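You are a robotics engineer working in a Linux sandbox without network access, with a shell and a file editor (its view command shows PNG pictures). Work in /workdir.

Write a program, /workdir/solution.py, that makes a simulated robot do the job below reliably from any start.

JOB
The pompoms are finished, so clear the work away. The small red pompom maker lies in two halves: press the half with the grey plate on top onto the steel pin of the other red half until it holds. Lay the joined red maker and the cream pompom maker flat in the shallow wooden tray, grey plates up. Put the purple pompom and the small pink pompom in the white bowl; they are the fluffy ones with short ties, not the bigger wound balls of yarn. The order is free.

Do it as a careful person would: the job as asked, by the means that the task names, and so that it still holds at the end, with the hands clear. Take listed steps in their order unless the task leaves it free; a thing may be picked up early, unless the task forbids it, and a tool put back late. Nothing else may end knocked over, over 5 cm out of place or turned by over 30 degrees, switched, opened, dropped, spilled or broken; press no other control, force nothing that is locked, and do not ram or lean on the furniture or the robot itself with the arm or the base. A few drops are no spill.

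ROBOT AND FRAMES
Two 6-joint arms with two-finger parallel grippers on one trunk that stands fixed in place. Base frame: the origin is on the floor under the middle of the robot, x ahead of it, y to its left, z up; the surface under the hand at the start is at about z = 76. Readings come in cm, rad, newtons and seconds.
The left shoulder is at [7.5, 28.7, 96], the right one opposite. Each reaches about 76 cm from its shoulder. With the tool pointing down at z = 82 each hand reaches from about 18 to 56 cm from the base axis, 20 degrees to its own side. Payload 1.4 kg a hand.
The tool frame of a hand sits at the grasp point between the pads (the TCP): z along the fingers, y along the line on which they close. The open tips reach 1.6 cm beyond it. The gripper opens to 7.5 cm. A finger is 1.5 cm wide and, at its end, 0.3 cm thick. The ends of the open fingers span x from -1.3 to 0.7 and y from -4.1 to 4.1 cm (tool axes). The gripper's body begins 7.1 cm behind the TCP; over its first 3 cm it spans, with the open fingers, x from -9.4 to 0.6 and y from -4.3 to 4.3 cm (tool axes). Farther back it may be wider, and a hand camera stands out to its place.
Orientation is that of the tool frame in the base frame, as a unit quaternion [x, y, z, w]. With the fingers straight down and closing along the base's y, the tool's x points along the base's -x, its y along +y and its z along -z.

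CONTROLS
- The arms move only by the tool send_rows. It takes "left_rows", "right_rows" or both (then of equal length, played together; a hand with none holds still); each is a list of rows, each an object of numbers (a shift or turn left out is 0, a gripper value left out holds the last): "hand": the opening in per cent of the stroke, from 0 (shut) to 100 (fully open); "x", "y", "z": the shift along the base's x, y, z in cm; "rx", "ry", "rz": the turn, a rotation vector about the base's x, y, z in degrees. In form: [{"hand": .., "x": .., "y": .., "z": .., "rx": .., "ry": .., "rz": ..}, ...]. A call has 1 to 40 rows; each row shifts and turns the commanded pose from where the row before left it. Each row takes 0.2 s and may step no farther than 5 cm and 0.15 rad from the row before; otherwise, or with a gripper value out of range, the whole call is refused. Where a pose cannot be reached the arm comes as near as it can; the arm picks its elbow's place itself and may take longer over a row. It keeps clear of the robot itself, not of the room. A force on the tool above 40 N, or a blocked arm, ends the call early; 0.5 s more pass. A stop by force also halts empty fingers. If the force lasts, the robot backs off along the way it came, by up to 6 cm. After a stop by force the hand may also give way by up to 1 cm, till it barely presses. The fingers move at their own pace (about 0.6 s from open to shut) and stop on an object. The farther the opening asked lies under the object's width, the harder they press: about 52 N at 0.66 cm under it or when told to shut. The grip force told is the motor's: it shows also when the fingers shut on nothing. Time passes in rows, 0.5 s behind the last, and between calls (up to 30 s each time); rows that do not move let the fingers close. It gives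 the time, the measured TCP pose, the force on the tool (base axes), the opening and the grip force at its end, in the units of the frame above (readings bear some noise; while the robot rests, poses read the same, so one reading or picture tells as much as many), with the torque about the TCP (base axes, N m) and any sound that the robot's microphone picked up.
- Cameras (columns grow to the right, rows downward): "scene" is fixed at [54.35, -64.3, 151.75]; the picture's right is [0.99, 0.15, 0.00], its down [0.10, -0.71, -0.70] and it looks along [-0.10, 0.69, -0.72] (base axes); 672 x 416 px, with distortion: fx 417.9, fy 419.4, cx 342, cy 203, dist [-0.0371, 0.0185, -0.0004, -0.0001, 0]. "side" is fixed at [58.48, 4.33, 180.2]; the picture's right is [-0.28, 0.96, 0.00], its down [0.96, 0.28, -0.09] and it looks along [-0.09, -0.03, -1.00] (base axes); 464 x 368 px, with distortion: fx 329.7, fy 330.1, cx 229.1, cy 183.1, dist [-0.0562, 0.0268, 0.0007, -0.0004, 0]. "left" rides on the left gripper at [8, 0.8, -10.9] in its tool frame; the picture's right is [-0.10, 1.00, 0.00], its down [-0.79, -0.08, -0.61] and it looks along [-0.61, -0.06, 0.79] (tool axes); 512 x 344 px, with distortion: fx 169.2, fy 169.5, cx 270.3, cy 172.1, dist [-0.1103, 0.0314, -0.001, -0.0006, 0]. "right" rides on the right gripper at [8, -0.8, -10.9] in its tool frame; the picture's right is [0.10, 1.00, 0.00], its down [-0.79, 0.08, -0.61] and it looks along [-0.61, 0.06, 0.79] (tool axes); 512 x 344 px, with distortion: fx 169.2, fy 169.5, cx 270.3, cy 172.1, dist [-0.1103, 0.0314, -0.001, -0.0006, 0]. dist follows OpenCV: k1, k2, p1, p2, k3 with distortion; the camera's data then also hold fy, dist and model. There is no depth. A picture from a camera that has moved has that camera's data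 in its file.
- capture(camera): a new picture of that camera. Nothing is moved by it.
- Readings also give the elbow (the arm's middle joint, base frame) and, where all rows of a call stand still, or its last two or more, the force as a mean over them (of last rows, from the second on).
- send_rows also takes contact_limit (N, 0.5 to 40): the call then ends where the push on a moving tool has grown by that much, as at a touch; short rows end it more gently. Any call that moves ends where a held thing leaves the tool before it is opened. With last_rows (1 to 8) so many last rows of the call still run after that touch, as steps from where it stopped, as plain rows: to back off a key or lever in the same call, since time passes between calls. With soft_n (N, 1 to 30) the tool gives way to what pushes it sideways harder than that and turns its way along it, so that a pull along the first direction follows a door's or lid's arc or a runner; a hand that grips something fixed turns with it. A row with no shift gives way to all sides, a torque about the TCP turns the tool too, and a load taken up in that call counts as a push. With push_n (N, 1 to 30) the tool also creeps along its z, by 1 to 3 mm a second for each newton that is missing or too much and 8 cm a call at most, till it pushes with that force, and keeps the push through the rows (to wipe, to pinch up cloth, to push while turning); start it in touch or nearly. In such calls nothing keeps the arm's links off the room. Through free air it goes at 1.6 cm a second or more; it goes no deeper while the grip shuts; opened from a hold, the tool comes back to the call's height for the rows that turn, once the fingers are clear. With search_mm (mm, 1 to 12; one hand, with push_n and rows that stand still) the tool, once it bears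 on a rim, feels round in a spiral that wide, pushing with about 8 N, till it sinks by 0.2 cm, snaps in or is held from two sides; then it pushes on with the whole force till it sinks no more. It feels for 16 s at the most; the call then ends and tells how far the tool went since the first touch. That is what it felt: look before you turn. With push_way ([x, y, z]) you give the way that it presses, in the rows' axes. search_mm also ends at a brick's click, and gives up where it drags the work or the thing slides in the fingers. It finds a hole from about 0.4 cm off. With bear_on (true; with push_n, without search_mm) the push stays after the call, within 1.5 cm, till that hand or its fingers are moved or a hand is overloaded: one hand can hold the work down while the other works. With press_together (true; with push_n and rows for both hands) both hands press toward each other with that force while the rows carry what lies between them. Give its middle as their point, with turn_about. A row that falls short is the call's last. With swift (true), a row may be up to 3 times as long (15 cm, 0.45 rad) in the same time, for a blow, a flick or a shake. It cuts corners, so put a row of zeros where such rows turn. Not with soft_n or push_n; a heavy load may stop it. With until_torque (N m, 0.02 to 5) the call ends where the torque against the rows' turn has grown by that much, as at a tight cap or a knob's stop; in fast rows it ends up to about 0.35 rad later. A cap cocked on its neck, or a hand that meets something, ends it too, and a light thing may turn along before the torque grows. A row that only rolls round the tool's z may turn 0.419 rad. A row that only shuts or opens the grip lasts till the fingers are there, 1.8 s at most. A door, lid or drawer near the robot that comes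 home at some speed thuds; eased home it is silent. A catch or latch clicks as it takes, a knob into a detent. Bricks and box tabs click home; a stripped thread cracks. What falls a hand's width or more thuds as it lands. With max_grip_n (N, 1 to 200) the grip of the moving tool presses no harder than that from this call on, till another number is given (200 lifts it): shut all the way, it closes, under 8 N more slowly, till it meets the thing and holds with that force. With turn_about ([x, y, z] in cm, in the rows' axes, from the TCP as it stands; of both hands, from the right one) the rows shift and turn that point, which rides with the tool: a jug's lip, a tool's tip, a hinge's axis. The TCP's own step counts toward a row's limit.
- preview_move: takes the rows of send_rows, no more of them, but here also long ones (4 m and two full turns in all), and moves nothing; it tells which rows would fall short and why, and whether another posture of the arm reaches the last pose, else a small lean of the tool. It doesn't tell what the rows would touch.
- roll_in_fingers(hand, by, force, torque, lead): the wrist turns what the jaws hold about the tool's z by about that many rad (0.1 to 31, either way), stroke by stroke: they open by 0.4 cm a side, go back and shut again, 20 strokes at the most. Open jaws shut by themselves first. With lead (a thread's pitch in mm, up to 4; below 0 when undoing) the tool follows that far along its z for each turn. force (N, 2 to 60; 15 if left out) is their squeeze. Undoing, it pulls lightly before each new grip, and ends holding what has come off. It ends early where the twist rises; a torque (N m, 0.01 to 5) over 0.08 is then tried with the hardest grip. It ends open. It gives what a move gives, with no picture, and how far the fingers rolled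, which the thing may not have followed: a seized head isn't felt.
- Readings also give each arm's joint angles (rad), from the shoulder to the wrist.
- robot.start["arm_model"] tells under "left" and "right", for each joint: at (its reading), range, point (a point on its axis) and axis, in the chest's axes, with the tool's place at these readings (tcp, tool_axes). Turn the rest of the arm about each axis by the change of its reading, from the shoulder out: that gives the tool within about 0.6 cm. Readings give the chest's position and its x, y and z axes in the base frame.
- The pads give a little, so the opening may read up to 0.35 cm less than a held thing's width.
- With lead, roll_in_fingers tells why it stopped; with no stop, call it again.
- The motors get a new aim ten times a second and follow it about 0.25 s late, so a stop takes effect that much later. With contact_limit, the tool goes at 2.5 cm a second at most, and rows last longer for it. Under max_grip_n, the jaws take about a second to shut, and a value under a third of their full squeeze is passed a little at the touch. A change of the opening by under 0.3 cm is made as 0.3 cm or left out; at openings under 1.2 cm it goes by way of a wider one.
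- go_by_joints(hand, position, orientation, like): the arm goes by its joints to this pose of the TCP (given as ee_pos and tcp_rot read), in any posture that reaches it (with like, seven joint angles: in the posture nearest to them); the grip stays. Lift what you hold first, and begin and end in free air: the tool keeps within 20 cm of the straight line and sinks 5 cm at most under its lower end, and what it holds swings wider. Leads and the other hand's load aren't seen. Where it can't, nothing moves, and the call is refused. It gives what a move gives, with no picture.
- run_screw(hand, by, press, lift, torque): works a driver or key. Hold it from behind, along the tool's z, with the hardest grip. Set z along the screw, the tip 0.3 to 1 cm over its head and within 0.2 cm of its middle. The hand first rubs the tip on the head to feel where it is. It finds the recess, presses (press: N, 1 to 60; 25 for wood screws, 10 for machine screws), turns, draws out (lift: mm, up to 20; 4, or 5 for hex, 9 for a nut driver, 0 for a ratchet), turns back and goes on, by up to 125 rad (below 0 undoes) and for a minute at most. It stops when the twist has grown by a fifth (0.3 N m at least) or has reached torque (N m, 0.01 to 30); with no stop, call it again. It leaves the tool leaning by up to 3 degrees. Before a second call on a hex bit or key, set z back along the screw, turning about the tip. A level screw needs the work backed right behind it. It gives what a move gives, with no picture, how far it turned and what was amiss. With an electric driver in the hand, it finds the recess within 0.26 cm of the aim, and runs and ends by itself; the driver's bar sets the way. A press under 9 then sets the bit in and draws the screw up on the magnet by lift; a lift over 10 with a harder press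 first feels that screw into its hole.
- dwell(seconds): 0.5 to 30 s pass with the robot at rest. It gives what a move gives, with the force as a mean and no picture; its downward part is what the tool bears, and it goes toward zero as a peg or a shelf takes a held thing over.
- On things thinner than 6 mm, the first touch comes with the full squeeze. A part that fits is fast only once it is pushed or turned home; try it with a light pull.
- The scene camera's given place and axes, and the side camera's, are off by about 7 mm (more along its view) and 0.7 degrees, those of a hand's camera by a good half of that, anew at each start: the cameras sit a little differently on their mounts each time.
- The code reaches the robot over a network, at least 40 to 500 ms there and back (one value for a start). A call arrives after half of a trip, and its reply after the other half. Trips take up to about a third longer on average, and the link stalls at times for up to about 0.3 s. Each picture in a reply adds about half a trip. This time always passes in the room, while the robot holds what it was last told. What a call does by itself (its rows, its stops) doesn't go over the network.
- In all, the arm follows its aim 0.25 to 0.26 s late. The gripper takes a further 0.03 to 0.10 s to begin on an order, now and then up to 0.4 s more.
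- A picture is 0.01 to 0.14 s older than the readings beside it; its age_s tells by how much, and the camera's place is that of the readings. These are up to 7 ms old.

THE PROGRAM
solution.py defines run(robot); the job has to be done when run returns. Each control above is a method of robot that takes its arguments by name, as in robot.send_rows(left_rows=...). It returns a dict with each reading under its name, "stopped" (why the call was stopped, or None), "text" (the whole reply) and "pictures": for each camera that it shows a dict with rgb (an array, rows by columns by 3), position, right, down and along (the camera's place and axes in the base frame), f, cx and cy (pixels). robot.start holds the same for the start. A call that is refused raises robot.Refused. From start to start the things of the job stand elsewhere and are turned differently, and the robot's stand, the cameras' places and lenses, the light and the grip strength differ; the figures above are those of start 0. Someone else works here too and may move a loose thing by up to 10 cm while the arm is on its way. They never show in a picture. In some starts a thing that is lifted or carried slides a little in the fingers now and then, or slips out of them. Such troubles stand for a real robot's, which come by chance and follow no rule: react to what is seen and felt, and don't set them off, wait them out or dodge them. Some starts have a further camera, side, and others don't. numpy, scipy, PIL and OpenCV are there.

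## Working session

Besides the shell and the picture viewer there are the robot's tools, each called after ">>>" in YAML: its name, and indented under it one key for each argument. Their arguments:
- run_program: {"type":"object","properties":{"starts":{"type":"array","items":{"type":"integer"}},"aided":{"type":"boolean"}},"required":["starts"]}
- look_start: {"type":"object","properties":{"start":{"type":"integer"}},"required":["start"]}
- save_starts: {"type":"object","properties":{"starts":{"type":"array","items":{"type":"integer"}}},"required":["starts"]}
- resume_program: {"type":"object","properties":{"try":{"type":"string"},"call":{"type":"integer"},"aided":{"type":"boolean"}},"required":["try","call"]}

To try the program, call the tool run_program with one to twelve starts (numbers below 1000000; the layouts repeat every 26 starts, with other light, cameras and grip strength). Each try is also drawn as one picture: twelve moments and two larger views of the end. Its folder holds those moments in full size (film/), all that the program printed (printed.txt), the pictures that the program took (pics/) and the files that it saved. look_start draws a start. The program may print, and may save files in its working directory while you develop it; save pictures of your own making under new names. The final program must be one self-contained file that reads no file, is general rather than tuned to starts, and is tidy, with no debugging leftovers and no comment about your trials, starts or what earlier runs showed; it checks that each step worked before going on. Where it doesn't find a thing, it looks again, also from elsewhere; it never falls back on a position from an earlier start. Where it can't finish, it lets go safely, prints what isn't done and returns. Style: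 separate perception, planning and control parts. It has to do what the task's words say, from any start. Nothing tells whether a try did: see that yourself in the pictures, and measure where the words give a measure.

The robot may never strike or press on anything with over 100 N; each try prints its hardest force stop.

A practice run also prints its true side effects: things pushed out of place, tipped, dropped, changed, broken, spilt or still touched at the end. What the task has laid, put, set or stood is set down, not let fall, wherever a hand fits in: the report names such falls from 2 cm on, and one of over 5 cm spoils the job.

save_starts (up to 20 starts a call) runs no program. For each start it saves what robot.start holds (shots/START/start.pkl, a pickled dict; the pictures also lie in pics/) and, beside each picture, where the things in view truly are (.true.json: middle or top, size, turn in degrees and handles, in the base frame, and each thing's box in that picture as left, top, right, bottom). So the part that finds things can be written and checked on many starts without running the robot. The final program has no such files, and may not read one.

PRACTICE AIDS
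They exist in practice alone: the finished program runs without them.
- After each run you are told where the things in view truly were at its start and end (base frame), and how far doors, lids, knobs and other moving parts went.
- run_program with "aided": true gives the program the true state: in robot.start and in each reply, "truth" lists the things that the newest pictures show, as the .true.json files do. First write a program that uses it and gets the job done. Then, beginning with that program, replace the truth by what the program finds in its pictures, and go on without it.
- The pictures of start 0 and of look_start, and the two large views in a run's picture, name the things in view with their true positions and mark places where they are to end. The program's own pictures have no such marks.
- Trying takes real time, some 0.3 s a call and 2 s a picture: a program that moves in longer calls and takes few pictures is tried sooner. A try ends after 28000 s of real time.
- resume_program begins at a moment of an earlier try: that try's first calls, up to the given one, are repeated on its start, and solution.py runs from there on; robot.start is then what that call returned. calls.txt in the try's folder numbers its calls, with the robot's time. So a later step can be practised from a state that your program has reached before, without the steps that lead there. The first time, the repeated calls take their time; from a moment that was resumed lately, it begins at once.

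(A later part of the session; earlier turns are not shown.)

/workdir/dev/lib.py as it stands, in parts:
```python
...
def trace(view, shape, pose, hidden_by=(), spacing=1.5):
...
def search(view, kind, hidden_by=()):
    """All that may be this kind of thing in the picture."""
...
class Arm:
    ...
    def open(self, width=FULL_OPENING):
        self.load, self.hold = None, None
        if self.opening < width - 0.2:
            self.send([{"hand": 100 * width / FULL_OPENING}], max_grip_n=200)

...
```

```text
truly, at the start (base frame, cm): pompom maker middle [41.5, -2.2, 76.8], turned -22.0 degrees; wooden tray top [42.0, 18.1, 76.3], turned -171.0 degrees; pompom maker middle [62.0, -4.0, 76.8], turned -90.0 degrees; pompom middle [70.9, -10.2, 78.6]; bowl top [66.4, -27.3, 76.8], turned 103.0 degrees; pompom middle [58.3, 10.0, 78.0]; red first lower arch middle [41.6, -3.0, 77.1], turned to 0.0 degrees (shut 0.0, open 180.0); red second lower arch middle [41.4, -1.4, 77.1], turned to 0.0 degrees (shut 0.0, open 180.0); pompom maker half middle [46.0, -22.0, 76.8], turned -90.0 degrees; red first upper arch middle [45.3, -22.4, 76.5], turned to 0.0 degrees (shut 0.0, open 180.0); wooden tray middle [42.0, 18.1, 77.5], turned -171.0 degrees; red second upper arch middle [46.7, -21.7, 76.5], turned to 0.0 degrees (shut 0.0, open 180.0); cream first upper arch middle [60.9, -4.3, 78.1], turned to 0.0 degrees (shut 0.0, open 180.0); pompom maker half middle [62.0, -4.0, 78.5], turned -90.0 degrees; cream first lower arch middle [60.9, -4.3, 77.2], turned to 0.0 degrees (shut 0.0, open 180.0); cream second upper arch middle [63.1, -3.7, 78.1], turned to 0.0 degrees (shut 0.0, open 180.0)
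truly, at the end (base frame, cm): pompom maker middle [48.1, 19.1, 77.2], turned 35.0 degrees; wooden tray top [42.0, 18.1, 76.3], turned -171.0 degrees; pompom maker middle [36.2, 17.4, 77.2], turned -110.0 degrees; pompom middle [67.9, -27.2, 79.7]; pompom middle [62.7, -27.5, 79.9]; pompom maker half middle [36.2, 17.4, 78.9], turned -110.0 degrees; cream first upper arch middle [35.1, 17.5, 78.5], turned to 0.0 degrees (shut 0.0, open 180.0); cream first lower arch middle [35.1, 17.5, 77.6], turned to 0.0 degrees (shut 0.0, open 180.0); cream second upper arch middle [37.3, 17.3, 78.5], turned to 0.0 degrees (shut 0.0, open 180.0); cream second lower arch middle [37.3, 17.3, 77.6], turned to 0.0 degrees (shut 0.0, open 180.0); wooden tray middle [42.0, 18.1, 77.5], turned -171.0 degrees; red second upper arch middle [47.4, 19.4, 78.6], turned to 0.0 degrees (shut 0.0, open 180.0); pompom maker half middle [48.1, 19.1, 78.9], turned 40.0 degrees; red second lower arch middle [47.4, 19.5, 77.5], turned to 0.0 degrees (shut 0.0, open 180.0); orange first upper arch middle [59.9, 40.4, 78.1], turned to 0.0 degrees (shut 0.0, open 180.0); comb middle [57.5, 58.0, 76.2], turned -82.0 degrees
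truly, parts that move: red first lower arch turns from 0 (shut) to 180 (open) degrees: 0 at the start, 0 to 0 on the way, 0 at the end; red second lower arch turns from 0 (shut) to 180 (open) degrees: 0 at the start, 0 to 0 on the way, 0 at the end; red first upper arch turns from 0 (shut) to 180 (open) degrees: 0 at the start, 0 to 0 on the way, 0 at the end; red second upper arch turns from 0 (shut) to 180 (open) degrees: 0 at the start, 0 to 0 on the way, 0 at the end; cream first upper arch turns from 0 (shut) to 180 (open) degrees: 0 at the start, 0 to 0 on the way, 0 at the end; cream first lower arch turns from 0 (shut) to 180 (open) degrees: 0 at the start, 0 to 0 on the way, 0 at the end; cream second upper arch turns from 0 (shut) to 180 (open) degrees: 0 at the start, 0 to 0 on the way, 0 at the end; orange first upper arch turns from 0 (shut) to 180 (open) degrees: 0 at the start, 0 to 0 on the way, 0 at the end
Done: both makers lie in the tray and both pompoms in the bowl.
calls 451 pictures 63 time 684.2 cpu 75

start 113: the program ran to its end; ended at 611 s after 401 calls; force stops 0; side effects: none; picture: runs/026_start113/film.png
truly, at the start (base frame, cm): pompom maker middle [52.8, 4.7, 76.8], turned 95.0 degrees; wooden tray top [39.4, 25.9, 76.3], turned -127.0 degrees; pompom middle [70.9, -10.2, 78.6]; bowl top [72.1, -28.6, 76.8], turned -34.0 degrees; pompom middle [58.3, 10.0, 78.0]; pompom maker half middle [46.0, -22.0, 76.8], turned -90.0 degrees; red first upper arch middle [45.3, -22.4, 76.5], turned to 0.0 degrees (shut 0.0, open 180.0); red second upper arch middle [46.7, -21.7, 76.5], turned to 0.0 degrees (shut 0.0, open 180.0); wooden tray middle [39.4, 25.9, 77.5], turned -127.0 degrees; red second lower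 arch middle [52.2, 4.3, 77.1], turned to 0.0 degrees (shut 0.0, open 180.0); red first lower arch middle [53.4, 5.1, 77.1], turned to 0.0 degrees (shut 0.0, open 180.0); orange first upper arch middle [59.9, 40.4, 78.1], turned to 0.0 degrees (shut 0.0, open 180.0); cream first upper arch middle [60.9, -4.3, 78.1], turned to 0.0 degrees (shut 0.0, open 180.0); orange first lower arch middle [59.9, 40.4, 77.2], turned to 0.0 degrees (shut 0.0, open 180.0); comb middle [57.5, 58.0, 76.2], turned -82.0 degrees; pompom maker half middle [61.5, 40.5, 78.5], turned -98.0 degrees
truly, at the end (base frame, cm): wooden tray top [39.4, 25.9, 76.3], turned -127.0 degrees; pompom middle [73.5, -27.8, 79.6]; bowl top [72.1, -28.6, 76.8], turned -34.0 degrees; pompom middle [68.4, -29.0, 79.8]; pompom maker half middle [43.0, 31.0, 78.9], turned -98.0 degrees; red first upper arch middle [42.3, 30.8, 78.6], turned to 0.0 degrees (shut 0.0, open 180.0); red second upper arch middle [43.7, 31.3, 78.6], turned to 0.0 degrees (shut 0.0, open 180.0); red second lower arch middle [42.3, 30.8, 77.5], turned to 0.0 degrees (shut 0.0, open 180.0); red first lower arch middle [43.7, 31.3, 77.5], turned to 0.0 degrees (shut 0.0, open 180.0); pompom maker half middle [36.2, 21.7, 78.9], turned -66.0 degrees; wooden tray middle [39.4, 25.9, 77.5], turned -127.0 degrees; cream second upper arch middle [37.1, 22.4, 78.5], turned to 0.0 degrees (shut 0.0, open 180.0); cream first upper arch middle [35.3, 20.9, 78.5], turned to 0.0 degrees (shut 0.0, open 180.0); cream second lower arch middle [37.1, 22.4, 77.6], turned to 0.0 degrees (shut 0.0, open 180.0); cream first lower arch middle [35.3, 20.9, 77.6], turned to 0.0 degrees (shut 0.0, open 180.0); orange first upper arch middle [59.9, 40.4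, 78.1], turned to 0.0 degrees (shut 0.0, open 180.0)
truly, parts that move: red first upper arch turns from 0 (shut) to 180 (open) degrees: 0 at the start, 0 to 0 on the way, 0 at the end; red second upper arch turns from 0 (shut) to 180 (open) degrees: 0 at the start, 0 to 0 on the way, 0 at the end; red second lower arch turns from 0 (shut) to 180 (open) degrees: 0 at the start, 0 to 0 on the way, 0 at the end; red first lower arch turns from 0 (shut) to 180 (open) degrees: 0 at the start, 0 to 0 on the way, 0 at the end; orange first upper arch turns from 0 (shut) to 180 (open) degrees: 0 at the start, 0 to 0 on the way, 0 at the end; cream first upper arch turns from 0 (shut) to 180 (open) degrees: 0 at the start, 0 to 0 on the way, 0 at the end; orange first lower arch turns from 0 (shut) to 180 (open) degrees: 0 at the start, 0 to 0 on the way, 0 at the end; orange second upper arch turns from 0 (shut) to 180 (open) degrees: -0 at the start, -0 to -0 on the way, -0 at the end
Done: both makers lie in the tray and both pompoms in the bowl.
calls 401 pictures 54 time 611.3 cpu 69

start 120: the program ran to its end; ended at 480 s after 333 calls; force stops 0; side effects: none; picture: runs/026_start120/film.png
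truly, at the start (base frame, cm): pompom maker middle [36.1, -6.7, 76.8], turned 151.0 degrees; wooden tray top [34.8, 28.5, 76.3], turned -80.0 degrees; pompom middle [65.9, -5.2, 78.6]; bowl top [56.5, -29.2, 76.8], turned -1.0 degrees; pompom middle [53.3, 15.0, 78.0]; red second lower arch middle [36.1, -7.5, 77.1], turned to 0.0 degrees (shut 0.0, open 180.0); red first lower arch middle [36.1, -5.9, 77.1], turned to 0.0 degrees (shut 0.0, open 180.0); wooden tray middle [34.8, 28.5, 77.5], turned -80.0 degrees; pompom maker half middle [41.0, -17.0, 76.8], turned -90.0 degrees; red first upper arch middle [40.3, -17.4, 76.5], turned to 0.0 degrees (shut 0.0, open 180.0); red second upper arch middle [41.7, -16.7, 76.5], turned to 0.0 degrees (shut 0.0, open 180.0); cream first upper arch middle [55.9, 0.7, 78.1], turned to 0.0 degrees (shut 0.0, open 180.0); pompom maker half middle [57.0, 1.0, 78.5], turned -90.0 degrees; pompom tie middle [58.0, 12.3, 76.4]; cream first lower arch middle [55.9, 0.7, 77.2], turned to 0.0 degrees (shut 0.0, open 180.0); cream second upper arch middle [58.1, 1.3, 78.1], turned to 0.0 degrees (shut 0.0, open 180.0)
truly, at the end (base frame, cm): wooden tray top [34.8, 28.5, 76.3], turned -80.0 degrees; pompom middle [58.0, -29.2, 79.5]; bowl top [56.5, -29.2, 76.8], turned -1.0 degrees; pompom middle [52.8, -29.4, 80.4]; pompom maker half middle [33.7, 34.9, 78.9], turned -50.0 degrees; red second upper arch middle [34.0, 35.6, 78.6], turned to 0.0 degrees (shut 0.0, open 180.0); red first upper arch middle [33.4, 34.2, 78.6], turned to 0.0 degrees (shut 0.0, open 180.0); red first lower arch middle [33.4, 34.2, 77.5], turned to 0.0 degrees (shut 0.0, open 180.0); wooden tray middle [34.8, 28.5, 77.5], turned -80.0 degrees;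 cream second upper arch middle [35.0, 23.2, 78.5], turned to 0.0 degrees (shut 0.0, open 180.0); pompom maker half middle [36.0, 22.6, 78.9], turned 39.0 degrees; cream second lower arch middle [35.0, 23.2, 77.6], turned to 0.0 degrees (shut 0.0, open 180.0); cream first upper arch middle [36.9, 21.9, 78.5], turned to 0.0 degrees (shut 0.0, open 180.0); cream first lower arch middle [36.9, 21.9, 77.6], turned to 0.0 degrees (shut 0.0, open 180.0); orange first upper arch middle [54.9, 45.4, 78.1], turned to 0.0 degrees (shut 0.0, open 180.0); orange first lower arch middle [54.9, 45.4, 77.2], turned to 0.0 degrees (shut 0.0, open 180.0)
truly, parts that move: red second lower arch turns from 0 (shut) to 180 (open) degrees: 0 at the start, 0 to 0 on the way, 0 at the end; red first lower arch turns from 0 (shut) to 180 (open) degrees: 0 at the start, 0 to 0 on the way, 0 at the end; red first upper arch turns from 0 (shut) to 180 (open) degrees: 0 at the start, 0 to 0 on the way, 0 at the end; red second upper arch turns from 0 (shut) to 180 (open) degrees: 0 at the start, 0 to 0 on the way, 0 at the end; cream first upper arch turns from 0 (shut) to 180 (open) degrees: 0 at the start, 0 to 0 on the way, 0 at the end; cream first lower arch turns from 0 (shut) to 180 (open) degrees: 0 at the start, 0 to 0 on the way, 0 at the end; cream second upper arch turns from 0 (shut) to 180 (open) degrees: 0 at the start, 0 to 0 on the way, 0 at the end; orange first upper arch turns from 0 (shut) to 180 (open) degrees: 0 at the start, 0 to 0 on the way, 0 at the end
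Done: both makers lie in the tray and both pompoms in the bowl.
calls 333 pictures 49 time 480.0 cpu 65

start 104: the program ran to its end; ended at 808 s after 427 calls; force stops 0; side effects: none; picture: runs/026_start104/film.png
truly, at the start (base frame, cm): pompom maker middle [51.8, -3.1, 76.8], turned 114.0 degrees; wooden tray top [41.0, 17.2, 76.3], turned 95.0 degrees; pompom middle [70.9, -5.2, 78.6]; bowl top [68.4, -25.9, 76.8], turned 67.0 degrees; pompom middle [58.3, 15.0, 78.0]; wooden tray middle [41.0, 17.2, 77.5], turned 95.0 degrees; pompom maker half middle [46.0, -17.0, 76.8], turned -90.0 degrees; red first upper arch middle [45.3, -17.4, 76.5], turned to 0.0 degrees (shut 0.0, open 180.0); red second upper arch middle [46.7, -16.7, 76.5], turned to 0.0 degrees (shut 0.0, open 180.0); red second lower arch middle [51.3, -3.7, 77.1], turned to 0.0 degrees (shut 0.0, open 180.0); red first lower arch middle [52.3, -2.5, 77.1], turned to 0.0 degrees (shut 0.0, open 180.0); cream first upper arch middle [60.9, 0.7, 78.1], turned to 0.0 degrees (shut 0.0, open 180.0); pompom maker half middle [62.0, 1.0, 78.5], turned -90.0 degrees; cream first lower arch middle [60.9, 0.7, 77.2], turned to 0.0 degrees (shut 0.0, open 180.0); pompom tie middle [63.0, 12.3, 76.4]; cream second upper arch middle [63.1, 1.3, 78.1], turned to 0.0 degrees (shut 0.0, open 180.0)
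truly, at the end (base frame, cm): wooden tray top [41.0, 17.2, 76.3], turned 95.0 degrees; pompom maker middle [39.3, 22.4, 77.2], turned -114.0 degrees; pompom middle [69.8, -25.7, 79.6]; bowl top [68.4, -25.9, 76.8], turned 67.0 degrees; pompom middle [64.6, -26.3, 80.0]; cream first upper arch middle [38.2, 22.5, 78.5], turned to 0.0 degrees (shut 0.0, open 180.0); pompom maker half middle [39.3, 22.4, 78.9], turned -115.0 degrees; cream first lower arch middle [38.2, 22.5, 77.6], turned to 0.0 degrees (shut 0.0, open 180.0); cream second upper arch middle [40.4, 22.2, 78.5], turned to 0.0 degrees (shut 0.0, open 180.0); cream second lower arch middle [40.4, 22.2, 77.6], turned to 0.0 degrees (shut 0.0, open 180.0); wooden tray middle [41.0, 17.2, 77.5], turned 95.0 degrees; orange first upper arch middle [59.9, 45.4, 78.1], turned to 0.0 degrees (shut 0.0, open 180.0); orange first lower arch middle [59.9, 45.4, 77.2], turned to 0.0 degrees (shut 0.0, open 180.0); pompom maker half middle [61.5, 45.5, 78.5], turned -98.0 degrees; red second upper arch middle [38.7, 10.7, 78.6], turned to 0.0 degrees (shut 0.0, open 180.0); pompom maker half middle [38.3, 10.1, 78.9], turned -56.0 degrees
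truly, parts that move: red first upper arch turns from 0 (shut) to 180 (open) degrees: 0 at the start, 0 to 0 on the way, 0 at the end; red second upper arch turns from 0 (shut) to 180 (open) degrees: 0 at the start, 0 to 0 on the way, 0 at the end; red second lower arch turns from 0 (shut) to 180 (open) degrees: 0 at the start, 0 to 0 on the way, 0 at the end; red first lower arch turns from 0 (shut) to 180 (open) degrees: 0 at the start, 0 to 0 on the way, 0 at the end; cream first upper arch turns from 0 (shut) to 180 (open) degrees: 0 at the start, 0 to 0 on the way, 0 at the end; cream first lower arch turns from 0 (shut) to 180 (open) degrees: 0 at the start, 0 to 0 on the way, 0 at the end; cream second upper arch turns from 0 (shut) to 180 (open) degrees: 0 at the start, 0 to 0 on the way, 0 at the end; orange first upper arch turns from 0 (shut) to 180 (open) degrees: 0 at the start, 0 to 0 on the way, 0 at the end
Done: both makers lie in the tray and both pompoms in the bowl.
calls 427 pictures 62 time 807.4 cpu 63

start 105: the program ran to its end; ended at 562 s after 338 calls; force stops 0; side effects: none; picture: runs/026_start105/film.png
truly, at the start (base frame, cm): pompom maker middle [39.1, -7.9, 76.8], turned 98.0 degrees; wooden tray top [38.1, 19.8, 76.3], turned -79.0 degrees; pompom middle [70.9, -10.2, 78.6]; bowl top [66.3, -27.4, 76.8], turned -7.0 degrees; pompom middle [58.3, 10.0, 78.0]; wooden tray middle [38.1, 19.8, 77.5], turned -79.0 degrees; red second lower arch middle [38.5, -8.3, 77.1], turned to 0.0 degrees (shut 0.0, open 180.0); red first lower arch middle [39.7, -7.5, 77.1], turned to 0.0 degrees (shut 0.0, open 180.0); red first upper arch middle [45.3, -22.4, 76.5], turned to 0.0 degrees (shut 0.0, open 180.0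); pompom maker half middle [46.0, -22.0, 76.8], turned -90.0 degrees; red second upper arch middle [46.7, -21.7, 76.5], turned to 0.0 degrees (shut 0.0, open 180.0); cream first upper arch middle [60.9, -4.3, 78.1], turned to 0.0 degrees (shut 0.0, open 180.0); pompom maker half middle [62.0, -4.0, 78.5], turned -90.0 degrees; cream first lower arch middle [60.9, -4.3, 77.2], turned to 0.0 degrees (shut 0.0, open 180.0); pompom tie middle [63.0, 7.3, 76.4]
truly, at the end (base frame, cm): pompom maker middle [37.2, 26.0, 77.2], turned -108.0 degrees; wooden tray top [38.1, 19.8, 76.3], turned -79.0 degrees; pompom middle [68.0, -27.9, 79.7]; bowl top [66.3, -27.4, 76.8], turned -7.0 degrees; pompom middle [62.9, -26.9, 79.6]; pompom maker half middle [37.2, 26.0, 78.9], turned 71.0 degrees; red second upper arch middle [36.5, 25.8, 78.6], turned to 0.0 degrees (shut 0.0, open 180.0); red first upper arch middle [38.0, 26.1, 78.6], turned to 0.0 degrees (shut 0.0, open 180.0); red first lower arch middle [36.5, 25.8, 77.5], turned to 0.0 degrees (shut 0.0, open 180.0); red second lower arch middle [38.0, 26.1, 77.5], turned to 0.0 degrees (shut 0.0, open 180.0); wooden tray middle [38.1, 19.8, 77.5], turned -79.0 degrees; cream first upper arch middle [38.7, 14.5, 78.5], turned to 0.0 degrees (shut 0.0, open 180.0); cream first lower arch middle [38.7, 14.5, 77.6], turned to 0.0 degrees (shut 0.0, open 180.0); pompom maker half middle [39.5, 13.7, 78.9], turned -150.0 degrees; orange first upper arch middle [59.9, 40.4, 78.1], turned to 0.0 degrees (shut 0.0, open 180.0); cream second upper arch middle [40.4, 12.9, 78.5], turned to 0.0 degrees (shut 0.0, open 180.0)
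truly, parts that move: red second lower arch turns from 0 (shut) to 180 (open) degrees: 0 at the start, 0 to 0 on the way, 0 at the end; red first lower arch turns from 0 (shut) to 180 (open) degrees: 0 at the start, 0 to 0 on the way, 0 at the end; red first upper arch turns from 0 (shut) to 180 (open) degrees: 0 at the start, 0 to 0 on the way, 0 at the end; red second upper arch turns from 0 (shut) to 180 (open) degrees: 0 at the start, 0 to 0 on the way, 0 at the end; cream first upper arch turns from 0 (shut) to 180 (open) degrees: 0 at the start, 0 to 0 on the way, 0 at the end; cream first lower arch turns from 0 (shut) to 180 (open) degrees: 0 at the start, 0 to 0 on the way, 0 at the end; orange first upper arch turns from 0 (shut) to 180 (open) degrees: 0 at the start, 0 to 0 on the way, 0 at the end; orange first lower arch turns from 0 (shut) to 180 (open) degrees: 0 at the start, 0 to 0 on the way, 0 at the end
Done: both makers lie in the tray and both pompoms in the bowl.
calls 338 pictures 47 time 561.4 cpu 50

start 107: the program ran to its end; ended at 481 s after 279 calls; force stops 0; side effects: none; picture: runs/026_start107/film.png
truly, at the start (base frame, cm): pompom maker middle [43.0, -10.3, 76.8], turned 144.0 degrees; wooden tray top [32.8, 19.9, 76.3], turned -49.0 degrees; pompom middle [65.9, -10.2, 78.6]; bowl top [68.4, -27.8, 76.8], turned 179.0 degrees; pompom middle [53.3, 10.0, 78.0]; wooden tray middle [32.8, 19.9, 77.5], turned -49.0 degrees; pompom maker half middle [41.0, -22.0, 76.8], turned -90.0 degrees; red second lower arch middle [42.9, -11.1, 77.1], turned to 0.0 degrees (shut 0.0, open 180.0); red first lower arch middle [43.1, -9.6, 77.1], turned to 0.0 degrees (shut 0.0, open 180.0); red first upper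 arch middle [40.3, -22.4, 76.5], turned to 0.0 degrees (shut 0.0, open 180.0); red second upper arch middle [41.7, -21.7, 76.5], turned to 0.0 degrees (shut 0.0, open 180.0); cream first upper arch middle [55.9, -4.3, 78.1], turned to 0.0 degrees (shut 0.0, open 180.0); pompom maker half middle [57.0, -4.0, 78.5], turned -90.0 degrees; cream first lower arch middle [55.9, -4.3, 77.2], turned to 0.0 degrees (shut 0.0, open 180.0); cream second upper arch middle [58.1, -3.7, 78.1], turned to 0.0 degrees (shut 0.0, open 180.0); cream second lower arch middle [58.1, -3.7, 77.2], turned to 0.0 degrees (shut 0.0, open 180.0)
truly, at the end (base frame, cm): wooden tray top [32.8, 19.9, 76.3], turned -49.0 degrees; pompom middle [70.3, -27.6, 79.6]; bowl top [68.5, -27.8, 76.8], turned 179.0 degrees; pompom middle [65.1, -28.3, 80.0]; pompom maker half middle [29.6, 25.0, 78.9], turned -93.0 degrees; cream first upper arch middle [28.5, 24.7, 78.5], turned to 0.0 degrees (shut 0.0, open 180.0); cream second upper arch middle [30.7, 25.2, 78.5], turned to 0.0 degrees (shut 0.0, open 180.0); cream first lower arch middle [28.5, 24.7, 77.6], turned to 0.0 degrees (shut 0.0, open 180.0); cream second lower arch middle [30.7, 25.2, 77.6], turned to 0.0 degrees (shut 0.0, open 180.0); wooden tray middle [32.8, 19.9, 77.5], turned -49.0 degrees; orange first upper arch middle [54.9, 40.4, 78.1], turned to 0.0 degrees (shut 0.0, open 180.0); orange first lower arch middle [54.9, 40.4, 77.2], turned to 0.0 degrees (shut 0.0, open 180.0); comb middle [52.5, 58.0, 76.2], turned -82.0 degrees; pompom maker half middle [56.5, 40.5, 78.5], turned -98.0 degrees; red first upper arch middle [35.2, 13.5, 78.6], turned to 0.0 degrees (shut 0.0, open 180.0); pompom maker half middle [35.3, 12.8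, 78.9], turned 161.0 degrees
truly, parts that move: red second lower arch turns from 0 (shut) to 180 (open) degrees: 0 at the start, 0 to 0 on the way, 0 at the end; red first lower arch turns from 0 (shut) to 180 (open) degrees: 0 at the start, 0 to 0 on the way, 0 at the end; red first upper arch turns from 0 (shut) to 180 (open) degrees: 0 at the start, 0 to 0 on the way, 0 at the end; red second upper arch turns from 0 (shut) to 180 (open) degrees: 0 at the start, 0 to 0 on the way, 0 at the end; cream first upper arch turns from 0 (shut) to 180 (open) degrees: 0 at the start, 0 to 0 on the way, 0 at the end; cream first lower arch turns from 0 (shut) to 180 (open) degrees: 0 at the start, 0 to 0 on the way, 0 at the end; cream second upper arch turns from 0 (shut) to 180 (open) degrees: 0 at the start, 0 to 0 on the way, 0 at the end; cream second lower arch turns from 0 (shut) to 180 (open) degrees: 0 at the start, 0 to 0 on the way, 0 at the end
Done: both makers lie in the tray and both pompoms in the bowl.
calls 279 pictures 38 time 481.3 cpu 47

start 108: the program ran to its end; ended at 800 s after 434 calls; force stops 0; side effects: none; picture: runs/026_start108/film.png
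truly, at the start (base frame, cm): pompom maker middle [46.6, -2.3, 76.8], turned 54.0 degrees; wooden tray top [32.1, 37.0, 76.3], turned 116.0 degrees; pompom middle [65.9, -0.2, 78.6]; bowl top [60.0, -22.1, 76.8], turned 24.0 degrees; pompom middle [53.3, 20.0, 78.0]; pompom maker half middle [41.0, -12.0, 76.8], turned -90.0 degrees; red first upper arch middle [40.3, -12.4, 76.5], turned to 0.0 degrees (shut 0.0, open 180.0); red second upper arch middle [41.7, -11.7, 76.5], turned to 0.0 degrees (shut 0.0, open 180.0); wooden tray middle [32.1, 37.0, 77.5], turned 116.0 degrees; red second lower arch middle [45.8, -2.2, 77.1], turned to 0.0 degrees (shut 0.0, open 180.0); red first lower arch middle [47.4, -2.4, 77.1], turned to 0.0 degrees (shut 0.0, open 180.0); cream first upper arch middle [55.9, 5.7, 78.1], turned to 0.0 degrees (shut 0.0, open 180.0); pompom maker half middle [57.0, 6.0, 78.5], turned -90.0 degrees; cream first lower arch middle [55.9, 5.7, 77.2], turned to 0.0 degrees (shut 0.0, open 180.0); pompom tie middle [58.0, 17.3, 76.4]; cream second upper arch middle [58.1, 6.3, 78.1], turned to 0.0 degrees (shut 0.0, open 180.0)
truly, at the end (base frame, cm): wooden tray top [32.1, 37.0, 76.3], turned 116.0 degrees; pompom middle [61.5, -21.9, 79.5]; bowl top [60.0, -22.1, 76.8], turned 24.0 degrees; pompom middle [56.3, -22.5, 79.9]; pompom maker half middle [29.2, 42.5, 78.9], turned -34.0 degrees; red second upper arch middle [29.3, 43.3, 78.6], turned to 0.0 degrees (shut 0.0, open 180.0); red first upper arch middle [29.1, 41.7, 78.6], turned to 0.0 degrees (shut 0.0, open 180.0); red second lower arch middle [29.1, 41.7, 77.5], turned to 0.0 degrees (shut 0.0, open 180.0); wooden tray middle [32.1, 37.0, 77.5], turned 116.0 degrees;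 cream second upper arch middle [34.9, 32.9, 78.5], turned to 0.0 degrees (shut 0.0, open 180.0); pompom maker half middle [35.1, 31.8, 78.9], turned -3.0 degrees; cream second lower arch middle [34.9, 32.9, 77.6], turned to 0.0 degrees (shut 0.0, open 180.0); cream first upper arch middle [35.4, 30.7, 78.5], turned to 0.0 degrees (shut 0.0, open 180.0); cream first lower arch middle [35.4, 30.7, 77.6], turned to 0.0 degrees (shut 0.0, open 180.0); index card middle [52.5, -55.5, 76.1], turned -87.0 degrees; orange first upper arch middle [54.9, 50.4, 78.1], turned to 0.0 degrees (shut 0.0, open 180.0)
truly, parts that move: red first upper arch turns from 0 (shut) to 180 (open) degrees: 0 at the start, 0 to 0 on the way, 0 at the end; red second upper arch turns from 0 (shut) to 180 (open) degrees: 0 at the start, 0 to 0 on the way, 0 at the end; red second lower arch turns from 0 (shut) to 180 (open) degrees: 0 at the start, 0 to 0 on the way, 0 at the end; red first lower arch turns from 0 (shut) to 180 (open) degrees: 0 at the start, 0 to 0 on the way, 0 at the end; cream first upper arch turns from 0 (shut) to 180 (open) degrees: 0 at the start, 0 to 0 on the way, 0 at the end; cream first lower arch turns from 0 (shut) to 180 (open) degrees: 0 at the start, 0 to 0 on the way, 0 at the end; cream second upper arch turns from 0 (shut) to 180 (open) degrees: 0 at the start, 0 to 0 on the way, 0 at the end; cream second lower arch turns from 0 (shut) to 180 (open) degrees: 0 at the start, 0 to 0 on the way, 0 at the end
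Done: both makers lie in the tray and both pompoms in the bowl.
calls 434 pictures 62 time 799.4 cpu 80

start 109: the program ran to its end; ended at 623 s after 382 calls; force stops 0; side effects: none; picture: runs/026_start109/film.png
truly, at the start (base frame, cm): pompom maker middle [32.2, -0.2, 76.8], turned 178.0 degrees; wooden tray top [35.9, 30.8, 76.3], turned -62.0 degrees; pompom maker middle [57.0, 1.0, 76.8], turned -90.0 degrees; pompom middle [65.9, -5.2, 78.6]; bowl top [62.0, -26.3, 76.8], turned 116.0 degrees; pompom middle [53.3, 15.0, 78.0]; red second lower arch middle [32.5, -0.9, 77.1], turned to 0.0 degrees (shut 0.0, open 180.0); red first lower arch middle [31.9, 0.5, 77.1], turned to 0.0 degrees (shut 0.0, open 180.0); pompom maker half middle [41.0, -17.0, 76.8], turned -90.0 degrees; red first upper arch middle [40.3, -17.3, 76.5], turned to 0.0 degrees (shut 0.0, open 180.0); wooden tray middle [35.9, 30.8, 77.5], turned -62.0 degrees; red second upper arch middle [41.7, -16.7, 76.5], turned to 0.0 degrees (shut 0.0, open 180.0); cream first upper arch middle [55.9, 0.7, 78.1], turned to 0.0 degrees (shut 0.0, open 180.0); pompom maker half middle [57.0, 1.0, 78.5], turned -90.0 degrees; pompom tie middle [58.0, 12.3, 76.4]; cream first lower arch middle [55.9, 0.7, 77.2], turned to 0.0 degrees (shut 0.0, open 180.0)
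truly, at the end (base frame, cm): wooden tray top [35.9, 30.8, 76.3], turned -62.0 degrees; pompom middle [63.7, -26.1, 79.6]; bowl top [62.0, -26.3, 76.8], turned 116.0 degrees; pompom middle [58.5, -26.4, 80.0]; pompom maker half middle [33.3, 36.5, 78.9], turned -92.0 degrees; red first upper arch middle [32.6, 36.1, 78.6], turned to 0.0 degrees (shut 0.0, open 180.0); red second upper arch middle [34.0, 36.8, 78.6], turned to 0.0 degrees (shut 0.0, open 180.0); red first lower arch middle [32.6, 36.1, 77.5], turned to 0.0 degrees (shut 0.0, open 180.0); red second lower arch middle [34.0, 36.8, 77.5], turned to 0.0 degrees (shut 0.0, open 180.0); wooden tray middle [35.9, 30.8, 77.5], turned -62.0 degrees; cream second upper arch middle [39.7, 26.8, 78.5], turned to 0.0 degrees (shut 0.0, open 180.0); pompom maker half middle [40.0, 25.7, 78.9], turned -2.0 degrees; cream second lower arch middle [39.7, 26.8, 77.6], turned to 0.0 degrees (shut 0.0, open 180.0); cream first upper arch middle [40.3, 24.6, 78.5], turned to 0.0 degrees (shut 0.0, open 180.0); cream first lower arch middle [40.3, 24.6, 77.6], turned to 0.0 degrees (shut 0.0, open 180.0); orange first upper arch middle [54.9, 45.4, 78.1], turned to 0.0 degrees (shut 0.0, open 180.0)
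truly, parts that move: red second lower arch turns from 0 (shut) to 180 (open) degrees: 0 at the start, 0 to 0 on the way, 0 at the end; red first lower arch turns from 0 (shut) to 180 (open) degrees: 0 at the start, 0 to 0.1 on the way, 0 at the end; red first upper arch turns from 0 (shut) to 180 (open) degrees: 0 at the start, 0 to 0 on the way, 0 at the end; red second upper arch turns from 0 (shut) to 180 (open) degrees: 0 at the start, 0 to 0 on the way, 0 at the end; cream first upper arch turns from 0 (shut) to 180 (open) degrees: 0 at the start, 0 to 0 on the way, 0 at the end; cream first lower arch turns from 0 (shut) to 180 (open) degrees: 0 at the start, 0 to 0 on the way, 0 at the end; cream second upper arch turns from 0 (shut) to 180 (open) degrees: 0 at the start, 0 to 0 on the way, 0 at the end; orange first upper arch turns from 0 (shut) to 180 (open) degrees: 0 at the start, 0 to 0 on the way, 0 at the end
Done: both makers lie in the tray and both pompoms in the bowl.
calls 382 pictures 50 time 622.9 cpu 64

start 110: the program ran to its end; ended at 635 s after 372 calls; force stops 0; side effects: none; picture: runs/026_start110/film.png
truly, at the start (base frame, cm): pompom maker middle [36.1, -0.2, 76.8], turned 121.0 degrees; wooden tray top [41.3, 24.5, 76.3], turned 156.0 degrees; pompom middle [70.9, -5.2, 78.6]; bowl top [63.8, -27.1, 76.8], turned -73.0 degrees; pompom middle [58.3, 15.0, 78.0]; red first lower arch middle [36.5, 0.4, 77.1], turned to 0.0 degrees (shut 0.0, open 180.0); red second lower arch middle [35.7, -0.9, 77.1], turned to 0.0 degrees (shut 0.0, open 180.0); pompom maker half middle [46.0, -17.0, 76.8], turned -90.0 degrees; red first upper arch middle [45.3, -17.4, 76.5], turned to 0.0 degrees (shut 0.0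, open 180.0); red second upper arch middle [46.7, -16.7, 76.5], turned to 0.0 degrees (shut 0.0, open 180.0); wooden tray middle [41.3, 24.5, 77.5], turned 156.0 degrees; cream first upper arch middle [60.9, 0.7, 78.1], turned to 0.0 degrees (shut 0.0, open 180.0); pompom maker half middle [62.0, 1.0, 78.5], turned -90.0 degrees; cream first lower arch middle [60.9, 0.7, 77.2], turned to 0.0 degrees (shut 0.0, open 180.0); cereal bowl middle [63.8, -27.1, 79.4], turned -73.0 degrees; cream second upper arch middle [63.1, 1.3, 78.1], turned to 0.0 degrees (shut 0.0, open 180.0)
truly, at the end (base frame, cm): pompom maker middle [36.2, 27.2, 77.2], turned 56.0 degrees; wooden tray top [41.3, 24.5, 76.3], turned 156.0 degrees; pompom middle [65.2, -27.5, 79.5]; bowl top [63.8, -27.1, 76.8], turned -73.0 degrees; pompom middle [59.9, -27.4, 80.1]; pompom maker half middle [36.2, 27.2, 78.9], turned 66.0 degrees; red second upper arch middle [35.4, 27.2, 78.6], turned to 0.0 degrees (shut 0.0, open 180.0); red first upper arch middle [36.9, 27.3, 78.6], turned to 0.0 degrees (shut 0.0, open 180.0); red second lower arch middle [35.4, 27.3, 77.5], turned to 0.0 degrees (shut 0.0, open 180.0); red first lower arch middle [36.9, 27.1, 77.5], turned to 0.0 degrees (shut 0.0, open 180.0); wooden tray middle [41.3, 24.5, 77.5], turned 156.0 degrees; pompom maker half middle [45.5, 21.4, 78.9], turned -68.0 degrees; cream first upper arch middle [44.6, 20.7, 78.5], turned to 0.0 degrees (shut 0.0, open 180.0); cream second upper arch middle [46.4, 22.1, 78.5], turned to 0.0 degrees (shut 0.0, open 180.0); cream first lower arch middle [44.6, 20.7, 77.6], turned to 0.0 degrees (shut 0.0, open 180.0); cream second lower arch middle [46.4, 22.1, 77.6], turned to 0.0 degrees (shut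 0.0, open 180.0)
truly, parts that move: red first lower arch turns from 0 (shut) to 180 (open) degrees: 0 at the start, 0 to 0 on the way, 0 at the end; red second lower arch turns from 0 (shut) to 180 (open) degrees: 0 at the start, 0 to 0 on the way, 0 at the end; red first upper arch turns from 0 (shut) to 180 (open) degrees: 0 at the start, 0 to 0 on the way, 0 at the end; red second upper arch turns from 0 (shut) to 180 (open) degrees: 0 at the start, 0 to 0 on the way, 0 at the end; cream first upper arch turns from 0 (shut) to 180 (open) degrees: 0 at the start, 0 to 0 on the way, 0 at the end; cream first lower arch turns from 0 (shut) to 180 (open) degrees: 0 at the start, 0 to 0 on the way, 0 at the end; cream second upper arch turns from 0 (shut) to 180 (open) degrees: 0 at the start, 0 to 0 on the way, 0 at the end; orange first upper arch turns from 0 (shut) to 180 (open) degrees: 0 at the start, 0 to 0 on the way, 0 at the end
Done: both makers lie in the tray and both pompoms in the bowl.
calls 372 pictures 52 time 634.8 cpu 66
```

View /workdir/runs/026_start117/film.png

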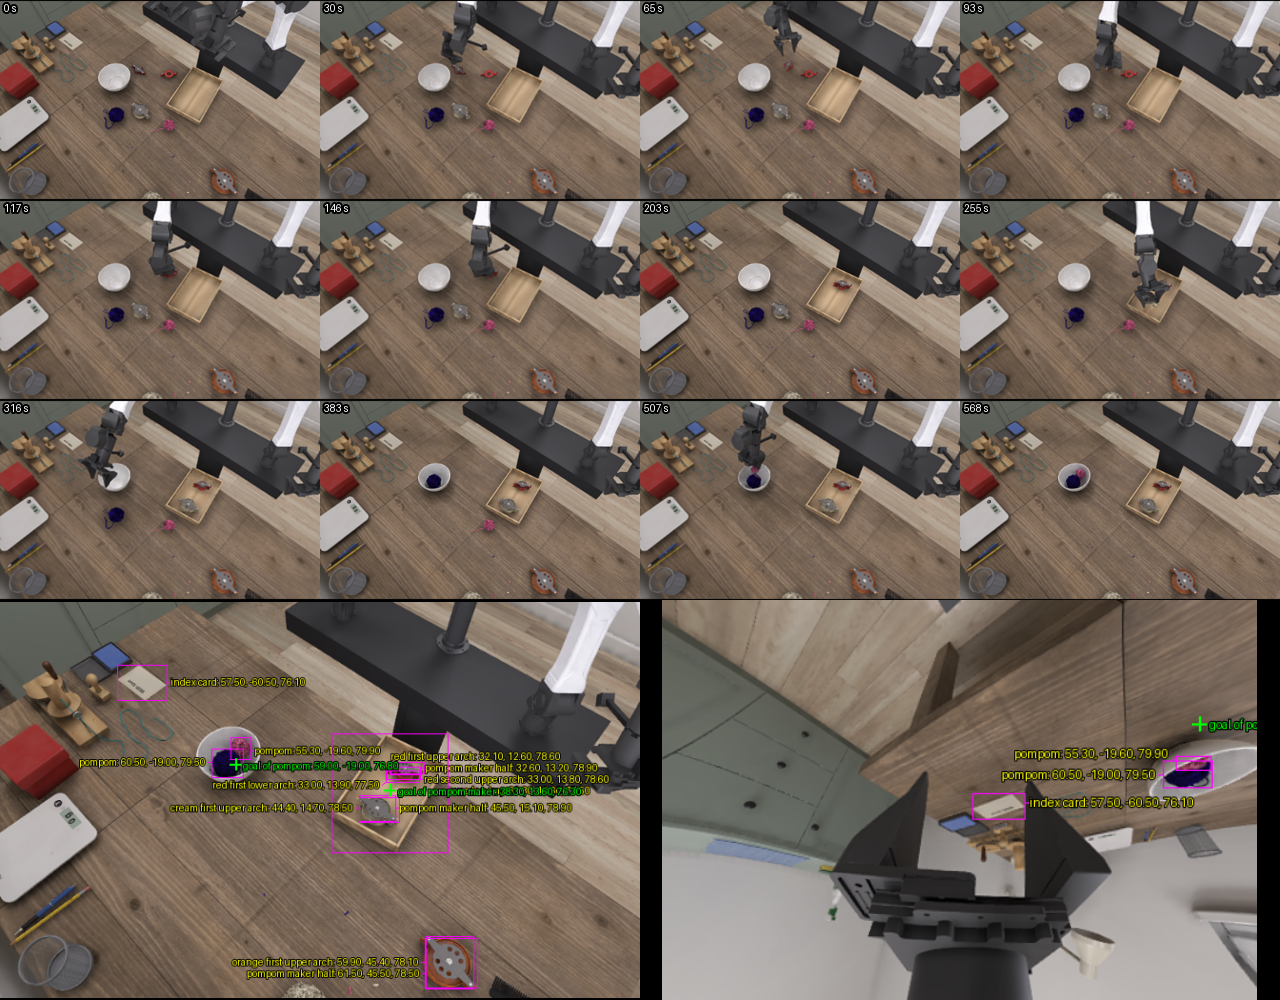

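```bash
cd /workdir; grep -E "SETBACK|TEXT|GO|NONE|discover|MISSING" runs/026_*/trace.txt | grep -v snap | cut -c1-230; echo; grep -c "snap=True" runs/026_*/trace.txt | tr '\n' ' '; echo; cat runs/026_start117/trace.txt | cut -c1-170
```

```text
runs/026_start104/trace.txt:1 runs/026_start105/trace.txt:1 runs/026_start106/trace.txt:1 runs/026_start107/trace.txt:1 runs/026_start108/trace.txt:1 runs/026_start109/trace.txt:1 runs/026_start110/trace.txt:1 runs/026_start112/trace.txt:1 runs/026_start113/trace.txt:1 runs/026_start117/trace.txt:1 runs/026_start120/trace.txt:1 runs/026_start129/trace.txt:1 
#4 p1 SURVEY tray:[39.6 12.8] bowl:[ 59.5 -19.9] half:[ 46.6 -17.9] pin:[38.1 -4.4] cream:[62.6  0.2] purple:[71.4 -6. ] pink:[58.9 14.1] {'scene': [0.0, 0.0], 'side': [0
ERRAND half ('half', 'relay')
   #6 p2 see half 0.86 s1.0 [ 46.39 -16.22  76.02] d [-0.2  1.7  0. ] tilt [-5.   3.9] 
   #6 grasp right lean 35 az -53
   #11 p3 see half 0.64 s1.0 [ 45.88 -15.96  76.26] d [-0.5  0.3  0.2] tilt [0.5 1.4] 
   #14 p4 see half 0.58 s1.0 [ 45.9  -16.03  76.3 ] d [ 0.  -0.1  0. ] tilt [0.2 0.7] 
   #23 shut w 4.45 F 50.8
   #25 p5 hold half [0.26 0.01 2.05] d [-0.03 -0.07  0.15] turn [ 1.1 -0.4  0.2]
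   #27 place [ 39. -15.  76.] cost 1.6 lean 35
   #37 lowered, borne True off [0.44 0.38 2.29] lag 1.7
#44 p9 SURVEY tray:[39.5 13.8] bowl:[ 59. -19.] half:[ 39.5 -14.6] pin:[37.9 -3.5] cream:[62.5  1.2] purple:[71.3 -5. ] pink:[58.7 15.1] {'scene': [0.0, 0.0], 'side': [-0
ERRAND half ('half', 'direct')
   #46 p10 see half 0.83 s1.0 [ 39.65 -14.32  75.79] d [ 0.2  0.3 -1. ] tilt [ 0.8 -0.8] 
   #46 grasp right lean 0 az 42
   #51 p11 see half 0.87 s1.0 [ 39.77 -14.27  75.63] d [ 0.1  0.  -0.2] tilt [ 0.7 -0.9] 
   #66 shut w 4.49 F 51.2
   #68 p12 hold half [-0.2   0.01  1.93] d [0.04 0.14 0.16] turn [-0.1  0.6 -0.1]
   #70 p13 see pin 0.93 s0.9 [37.41 -2.05 76.27] d [-0.6  0.   0.4] tilt [0.2 0. ] 
   #70 place [37.41 -2.05 77.97] cost 0.5 lean 0
   #79 p14 beneath 0.84 rel [0.24 0.21 2.96] tilt [0.3 0.4] toolz 81.30 true None tilt None
   #86 p15 beneath 0.76 rel [-0.12 -0.05  2.77] tilt [0.1 0.4] toolz 81.18 true None tilt None
   #91 p16 beneath 0.76 rel [-0.02  0.03  2.99] tilt [0.1 0.2] toolz 81.47 true None tilt None
   #111 lowered, borne True off [-0.04  0.07  1.2 ] lag 1.9
   #112 p17 beneath 0.67 rel [0.08 0.03 1.32] tilt [-0.1  0.1] toolz 79.68 true None tilt None
   #112 threaded True [0.03 0.09 1.32]
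   #115 TEXT ['heard: snap']
   #116 pressed snap=True z 79.77
   #120 p18 left behind False table 0.00 true None
ONWARD direct
   #122 p19 see tray 0.85 s0.7 [37.15 15.07 76.68] d [-2.4  0.9  0.7] tilt [ 0.4 -0.6] 
   #124 p20 see tray 0.86 s0.6 [36.95 14.87 76.7 ] d [-0.2 -0.2  0. ] tilt [ 0.8 -0.1] 
   #124 place [30.99 14.23 77.1 ] cost 0.1 lean 0
   #142 lowered, borne True off [0.14 0.47 1.28] lag 2.2
   #151 p22 see tray 0.85 s0.9 [37.95 13.14 75.76] d [ 1.  -1.7 -0.9] tilt [1.4 1.1] 
   #151 p22 nb  red [32.29 12.54 75.87] d [ 1.2 -2.2 -1. ] 
   #151 p22 see red 0.79 s1.0 [32.28 12.54 75.86] d [-0.  0. -0.] tilt [0.3 0.2] 
   #151 CHECK ['red'] True
#154 p24 SURVEY tray:[39.4 14.5] bowl:[ 58.9 -19.7] cream:[62.5  2. ] purple:[71.3 -4.3] pink:[58.8 15.8] {'scene': [0.0, 0.0], 'side': [-0.2, 1.7]}
ERRAND cream ('cream', 'direct')
   #157 p25 see cream 0.60 s1.0 [61.88  2.99 76.98] d [-0.6  1.   1. ] tilt [-0.6 -0.7] 
   #157 p25 nb  purple [69.53 -4.21 77.51] d [-1.6 -0.2  1.5] 
   #157 p25 nb  pink [58.46 16.81 77.33] d [0.1 0.9 1.3] 
   #157 grasp right lean 41 az 47
   #161 p26 see cream 0.56 s1.0 [62.7   4.18 76.61] d [ 0.8  1.2 -0.4] tilt [-2.8  1.6] 
   #164 p27 see cream 0.54 s1.0 [62.38  3.94 76.78] d [-0.3 -0.2  0.2] tilt [-0.7 -0.1] 
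   #168 p28 see cream 0.55 s1.0 [62.59  4.18 76.98] d [0.2 0.2 0.2] tilt [-0.1 -1.9] 
   #185 lowered, borne True off [0.06 0.09 0.21] lag 2.5
   #187 shut w 6.19 F 50.9
   #192 p30 hold cream [2.07 0.22 0.57] d [ 1.02  0.27 -1.47] turn [2.3 3.7 3.3]
   #192 p30 see tray 0.90 s0.5 [37.7  15.89 77.14] d [-1.4  1.1  1.1] tilt [-2.  -2.8] 
   #192 p30 nb  pink [56.94 15.76 77.51] d [-1.5 -1.1  0.2] 
   #192 place [43.63 16.79 77.54] cost 2.6 lean 45
   #209 lowered, borne True off [0.26 0.47 2.  ] lag 2.4
   #217 p32 see tray 0.84 s0.9 [38.41 13.34 75.71] d [ 0.7 -2.5 -1.4] tilt [0.5 0.3] 
   #217 p32 nb  cream [45.85 14.67 75.92] d [ 1.9 -2.6 -2.1] 
   #217 p32 see cream 0.66 s1.0 [45.86 14.67 75.91] d [ 0. -0. -0.] tilt [-0.2  0.1] 
   #217 CHECK ['cream'] True
#220 p34 SURVEY tray:[39.5 15.2] bowl:[ 58.9 -19.7] purple:[69.7 -4.4] pink:[56.9 15.8] {'scene': [0.0, 0.0], 'side': [-0.5, 2.2]}
ERRAND purple ('purple', 'direct')
   #223 p35 see purple 0.95 s1.0 [70.06 -4.1  78.13] d [0.4 0.3 0.8] tilt [-0.4  0.4] 
   #223 grasp right lean 53 az 15
   #226 p36 see purple 0.95 s1.0 [70.31 -4.14 77.94] d [ 0.3 -0.  -0.2] tilt [-0.5 -0.2] 
   #250 lowered, borne False off [-0.15 -0.11 -0.51] lag 0.8
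   #251 shut w 2.01 F 5.0
   #256 p38 see bowl 0.92 s0.8 [ 59.43 -18.52  76.67] d [0.6 1.2 1.3] tilt [-0.5  0.3] 
   #256 place [ 61.63 -18.52  78.67] cost 6.5 lean 28
   #277 p39 see bowl 0.95 s1.0 [ 59.08 -18.66  76.91] d [-0.4 -0.1  0.2] tilt [-0.7 -0.8] 
   #277 p39 nb  purple [ 59.68 -18.79  78.5 ] d [-1.8 -0.3 -0.2] 
   #277 p39 inbowl purple [ 0.9 -0.1  1.5] 
   #277 CHECK ['purple'] True
#280 p41 SURVEY tray:[39.5 15.1] bowl:[ 59.1 -18.7] pink:[56.9 15.8] {'scene': [0.0, 0.0], 'side': [-0.5, 2.2]}
ERRAND pink ('pink', 'relay')
   #282 p42 see pink 0.97 s1.0 [57.66 14.73 77.01] d [ 0.7 -1.  -0.5] tilt [0.2 0. ] 
   #282 grasp left lean 20 az 15
   #286 p43 see pink 0.95 s1.0 [57.76 14.53 76.6 ] d [ 0.1 -0.2 -0.4] tilt [-0. -0.] 
   #305 shut w 0.92 F 8.3
   #310 place [36. -3. 76.] cost 1.2 lean 0
#329 p47 SURVEY tray:[39.5 15.1] bowl:[ 59.1 -18.7] pink:[36.6 -1. ] {'scene': [0.0, 0.0], 'side': [-0.5, 2.2]}
ERRAND pink ('pink', 'direct')
   #332 p48 see pink 0.97 s1.0 [35.94 -0.82 77.46] d [-0.6  0.2  1.5] tilt [-0.1 -0.1] 
   #332 grasp right lean 0 az -60
   #335 p49 see pink 0.95 s1.0 [35.79 -0.73 77.31] d [-0.1  0.1 -0.1] tilt [-0.1 -0. ] 
   #354 shut w 0.95 F 7.7
   #358 p51 see bowl 0.96 s0.8 [ 59.17 -18.8   76.54] d [ 0.1 -0.1 -0.4] tilt [-0.2 -0.9] 
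   #358 place [ 55.97 -18.8   80.7 ] cost 7.8 lean 20
   #377 p52 see bowl 0.96 s1.0 [ 59.1  -18.64  76.9 ] d [-0.1  0.2  0.4] tilt [-0.7 -0.7] 
   #377 p52 nb  pink [ 56.   -19.15  77.62] d [ 0.  -0.3 -3.1] 
   #377 p52 inbowl pink [-3.  -0.2  1.5] 
   #377 CHECK ['pink'] True
#380 p54 SURVEY tray:[40.5 15.4] bowl:[ 59.1 -18.6] {'scene': [0.0, 0.0], 'side': [-0.7, 2.3]}
   #382 p55 see tray 0.84 s0.7 [38.48 13.36 75.71] d [-2.  -2.1 -0.3] tilt [ 0.5 -0. ] 
   #382 p55 see red 0.79 s1.0 [32.8  12.82 75.87] d [-0.  -0.   0.1] tilt [ 0.3 -0.2] 
   #382 p55 see cream 0.62 s1.0 [45.83 14.69 75.8 ] d [-0.1  0.  -0.1] tilt [-0.   0.5] 
   #382 CHECK ['red', 'cream'] True
   #385 p56 see bowl 0.95 s0.9 [ 58.97 -18.45  76.8 ] d [-0.1  0.2 -0.1] tilt [-0.8 -0.6] 
   #385 p56 inbowl purple [ 1.6 -0.2  1.5] 
   #385 p56 inbowl pink [-3.1 -0.2  1.5] 
   #385 CHECK ['purple', 'pink'] True
```

```bash
cd /workdir && cat > dev/scan.py <<'EOF'
"""scan.py run: near misses in the traces"""
import sys,glob,re,numpy as np
num=lambda s:np.array([float(x) for x in s.split()])
for f in sorted(glob.glob(f'/workdir/runs/{sys.argv[1]}*/trace.txt')):
    out=[]; last=None; n=0
    for l in open(f):
        l=l.rstrip()
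        if (m:=re.search(r'hold \w+ \[.*?\] d \[(.*?)\]',l)) and np.linalg.norm(num(m[1]))>0.6: out.append(l)
        if (m:=re.search(r'see (\w+) ([\d.]+) s[\d.]+ \[.*?\] d \[(.*?)\]',l)):
            if np.linalg.norm(num(m[3])[:2])>3.6 or float(m[2])<{'cream':0.42,'tray':0.62,'bowl':0.65,'pink':0.45,'purple':0.5}.get(m[1],0.52): out.append(l)
        if (m:=re.search(r'shut w ([\d.]+)',l)):
            w=float(m[1])
            if not(4.38<w<4.6 or 6.38<w<6.62 or 1.5<w<2.3 or 0.6<w<1.3): out.append(l)
        if 'beneath' in l: n+=1
        if re.search('SETBACK|GO|NONE|discover|MISSING',l) or 'TEXT' in l and 'snap' not in l: out.append(l)
    print(f.split('/')[-2],'beneath',n); [print('   ',o.strip()[:170]) for o in out]
EOF
python3 dev/scan.py 026
```

```text
026_start104 beneath 6
026_start105 beneath 3
026_start106 beneath 2
026_start107 beneath 2
026_start108 beneath 5
026_start109 beneath 7
026_start110 beneath 2
026_start112 beneath 3
026_start113 beneath 3
026_start117 beneath 4
    #187 shut w 6.19 F 50.9
    #192 p30 hold cream [2.07 0.22 0.57] d [ 1.02  0.27 -1.47] turn [2.3 3.7 3.3]
026_start120 beneath 4
026_start129 beneath 3
```

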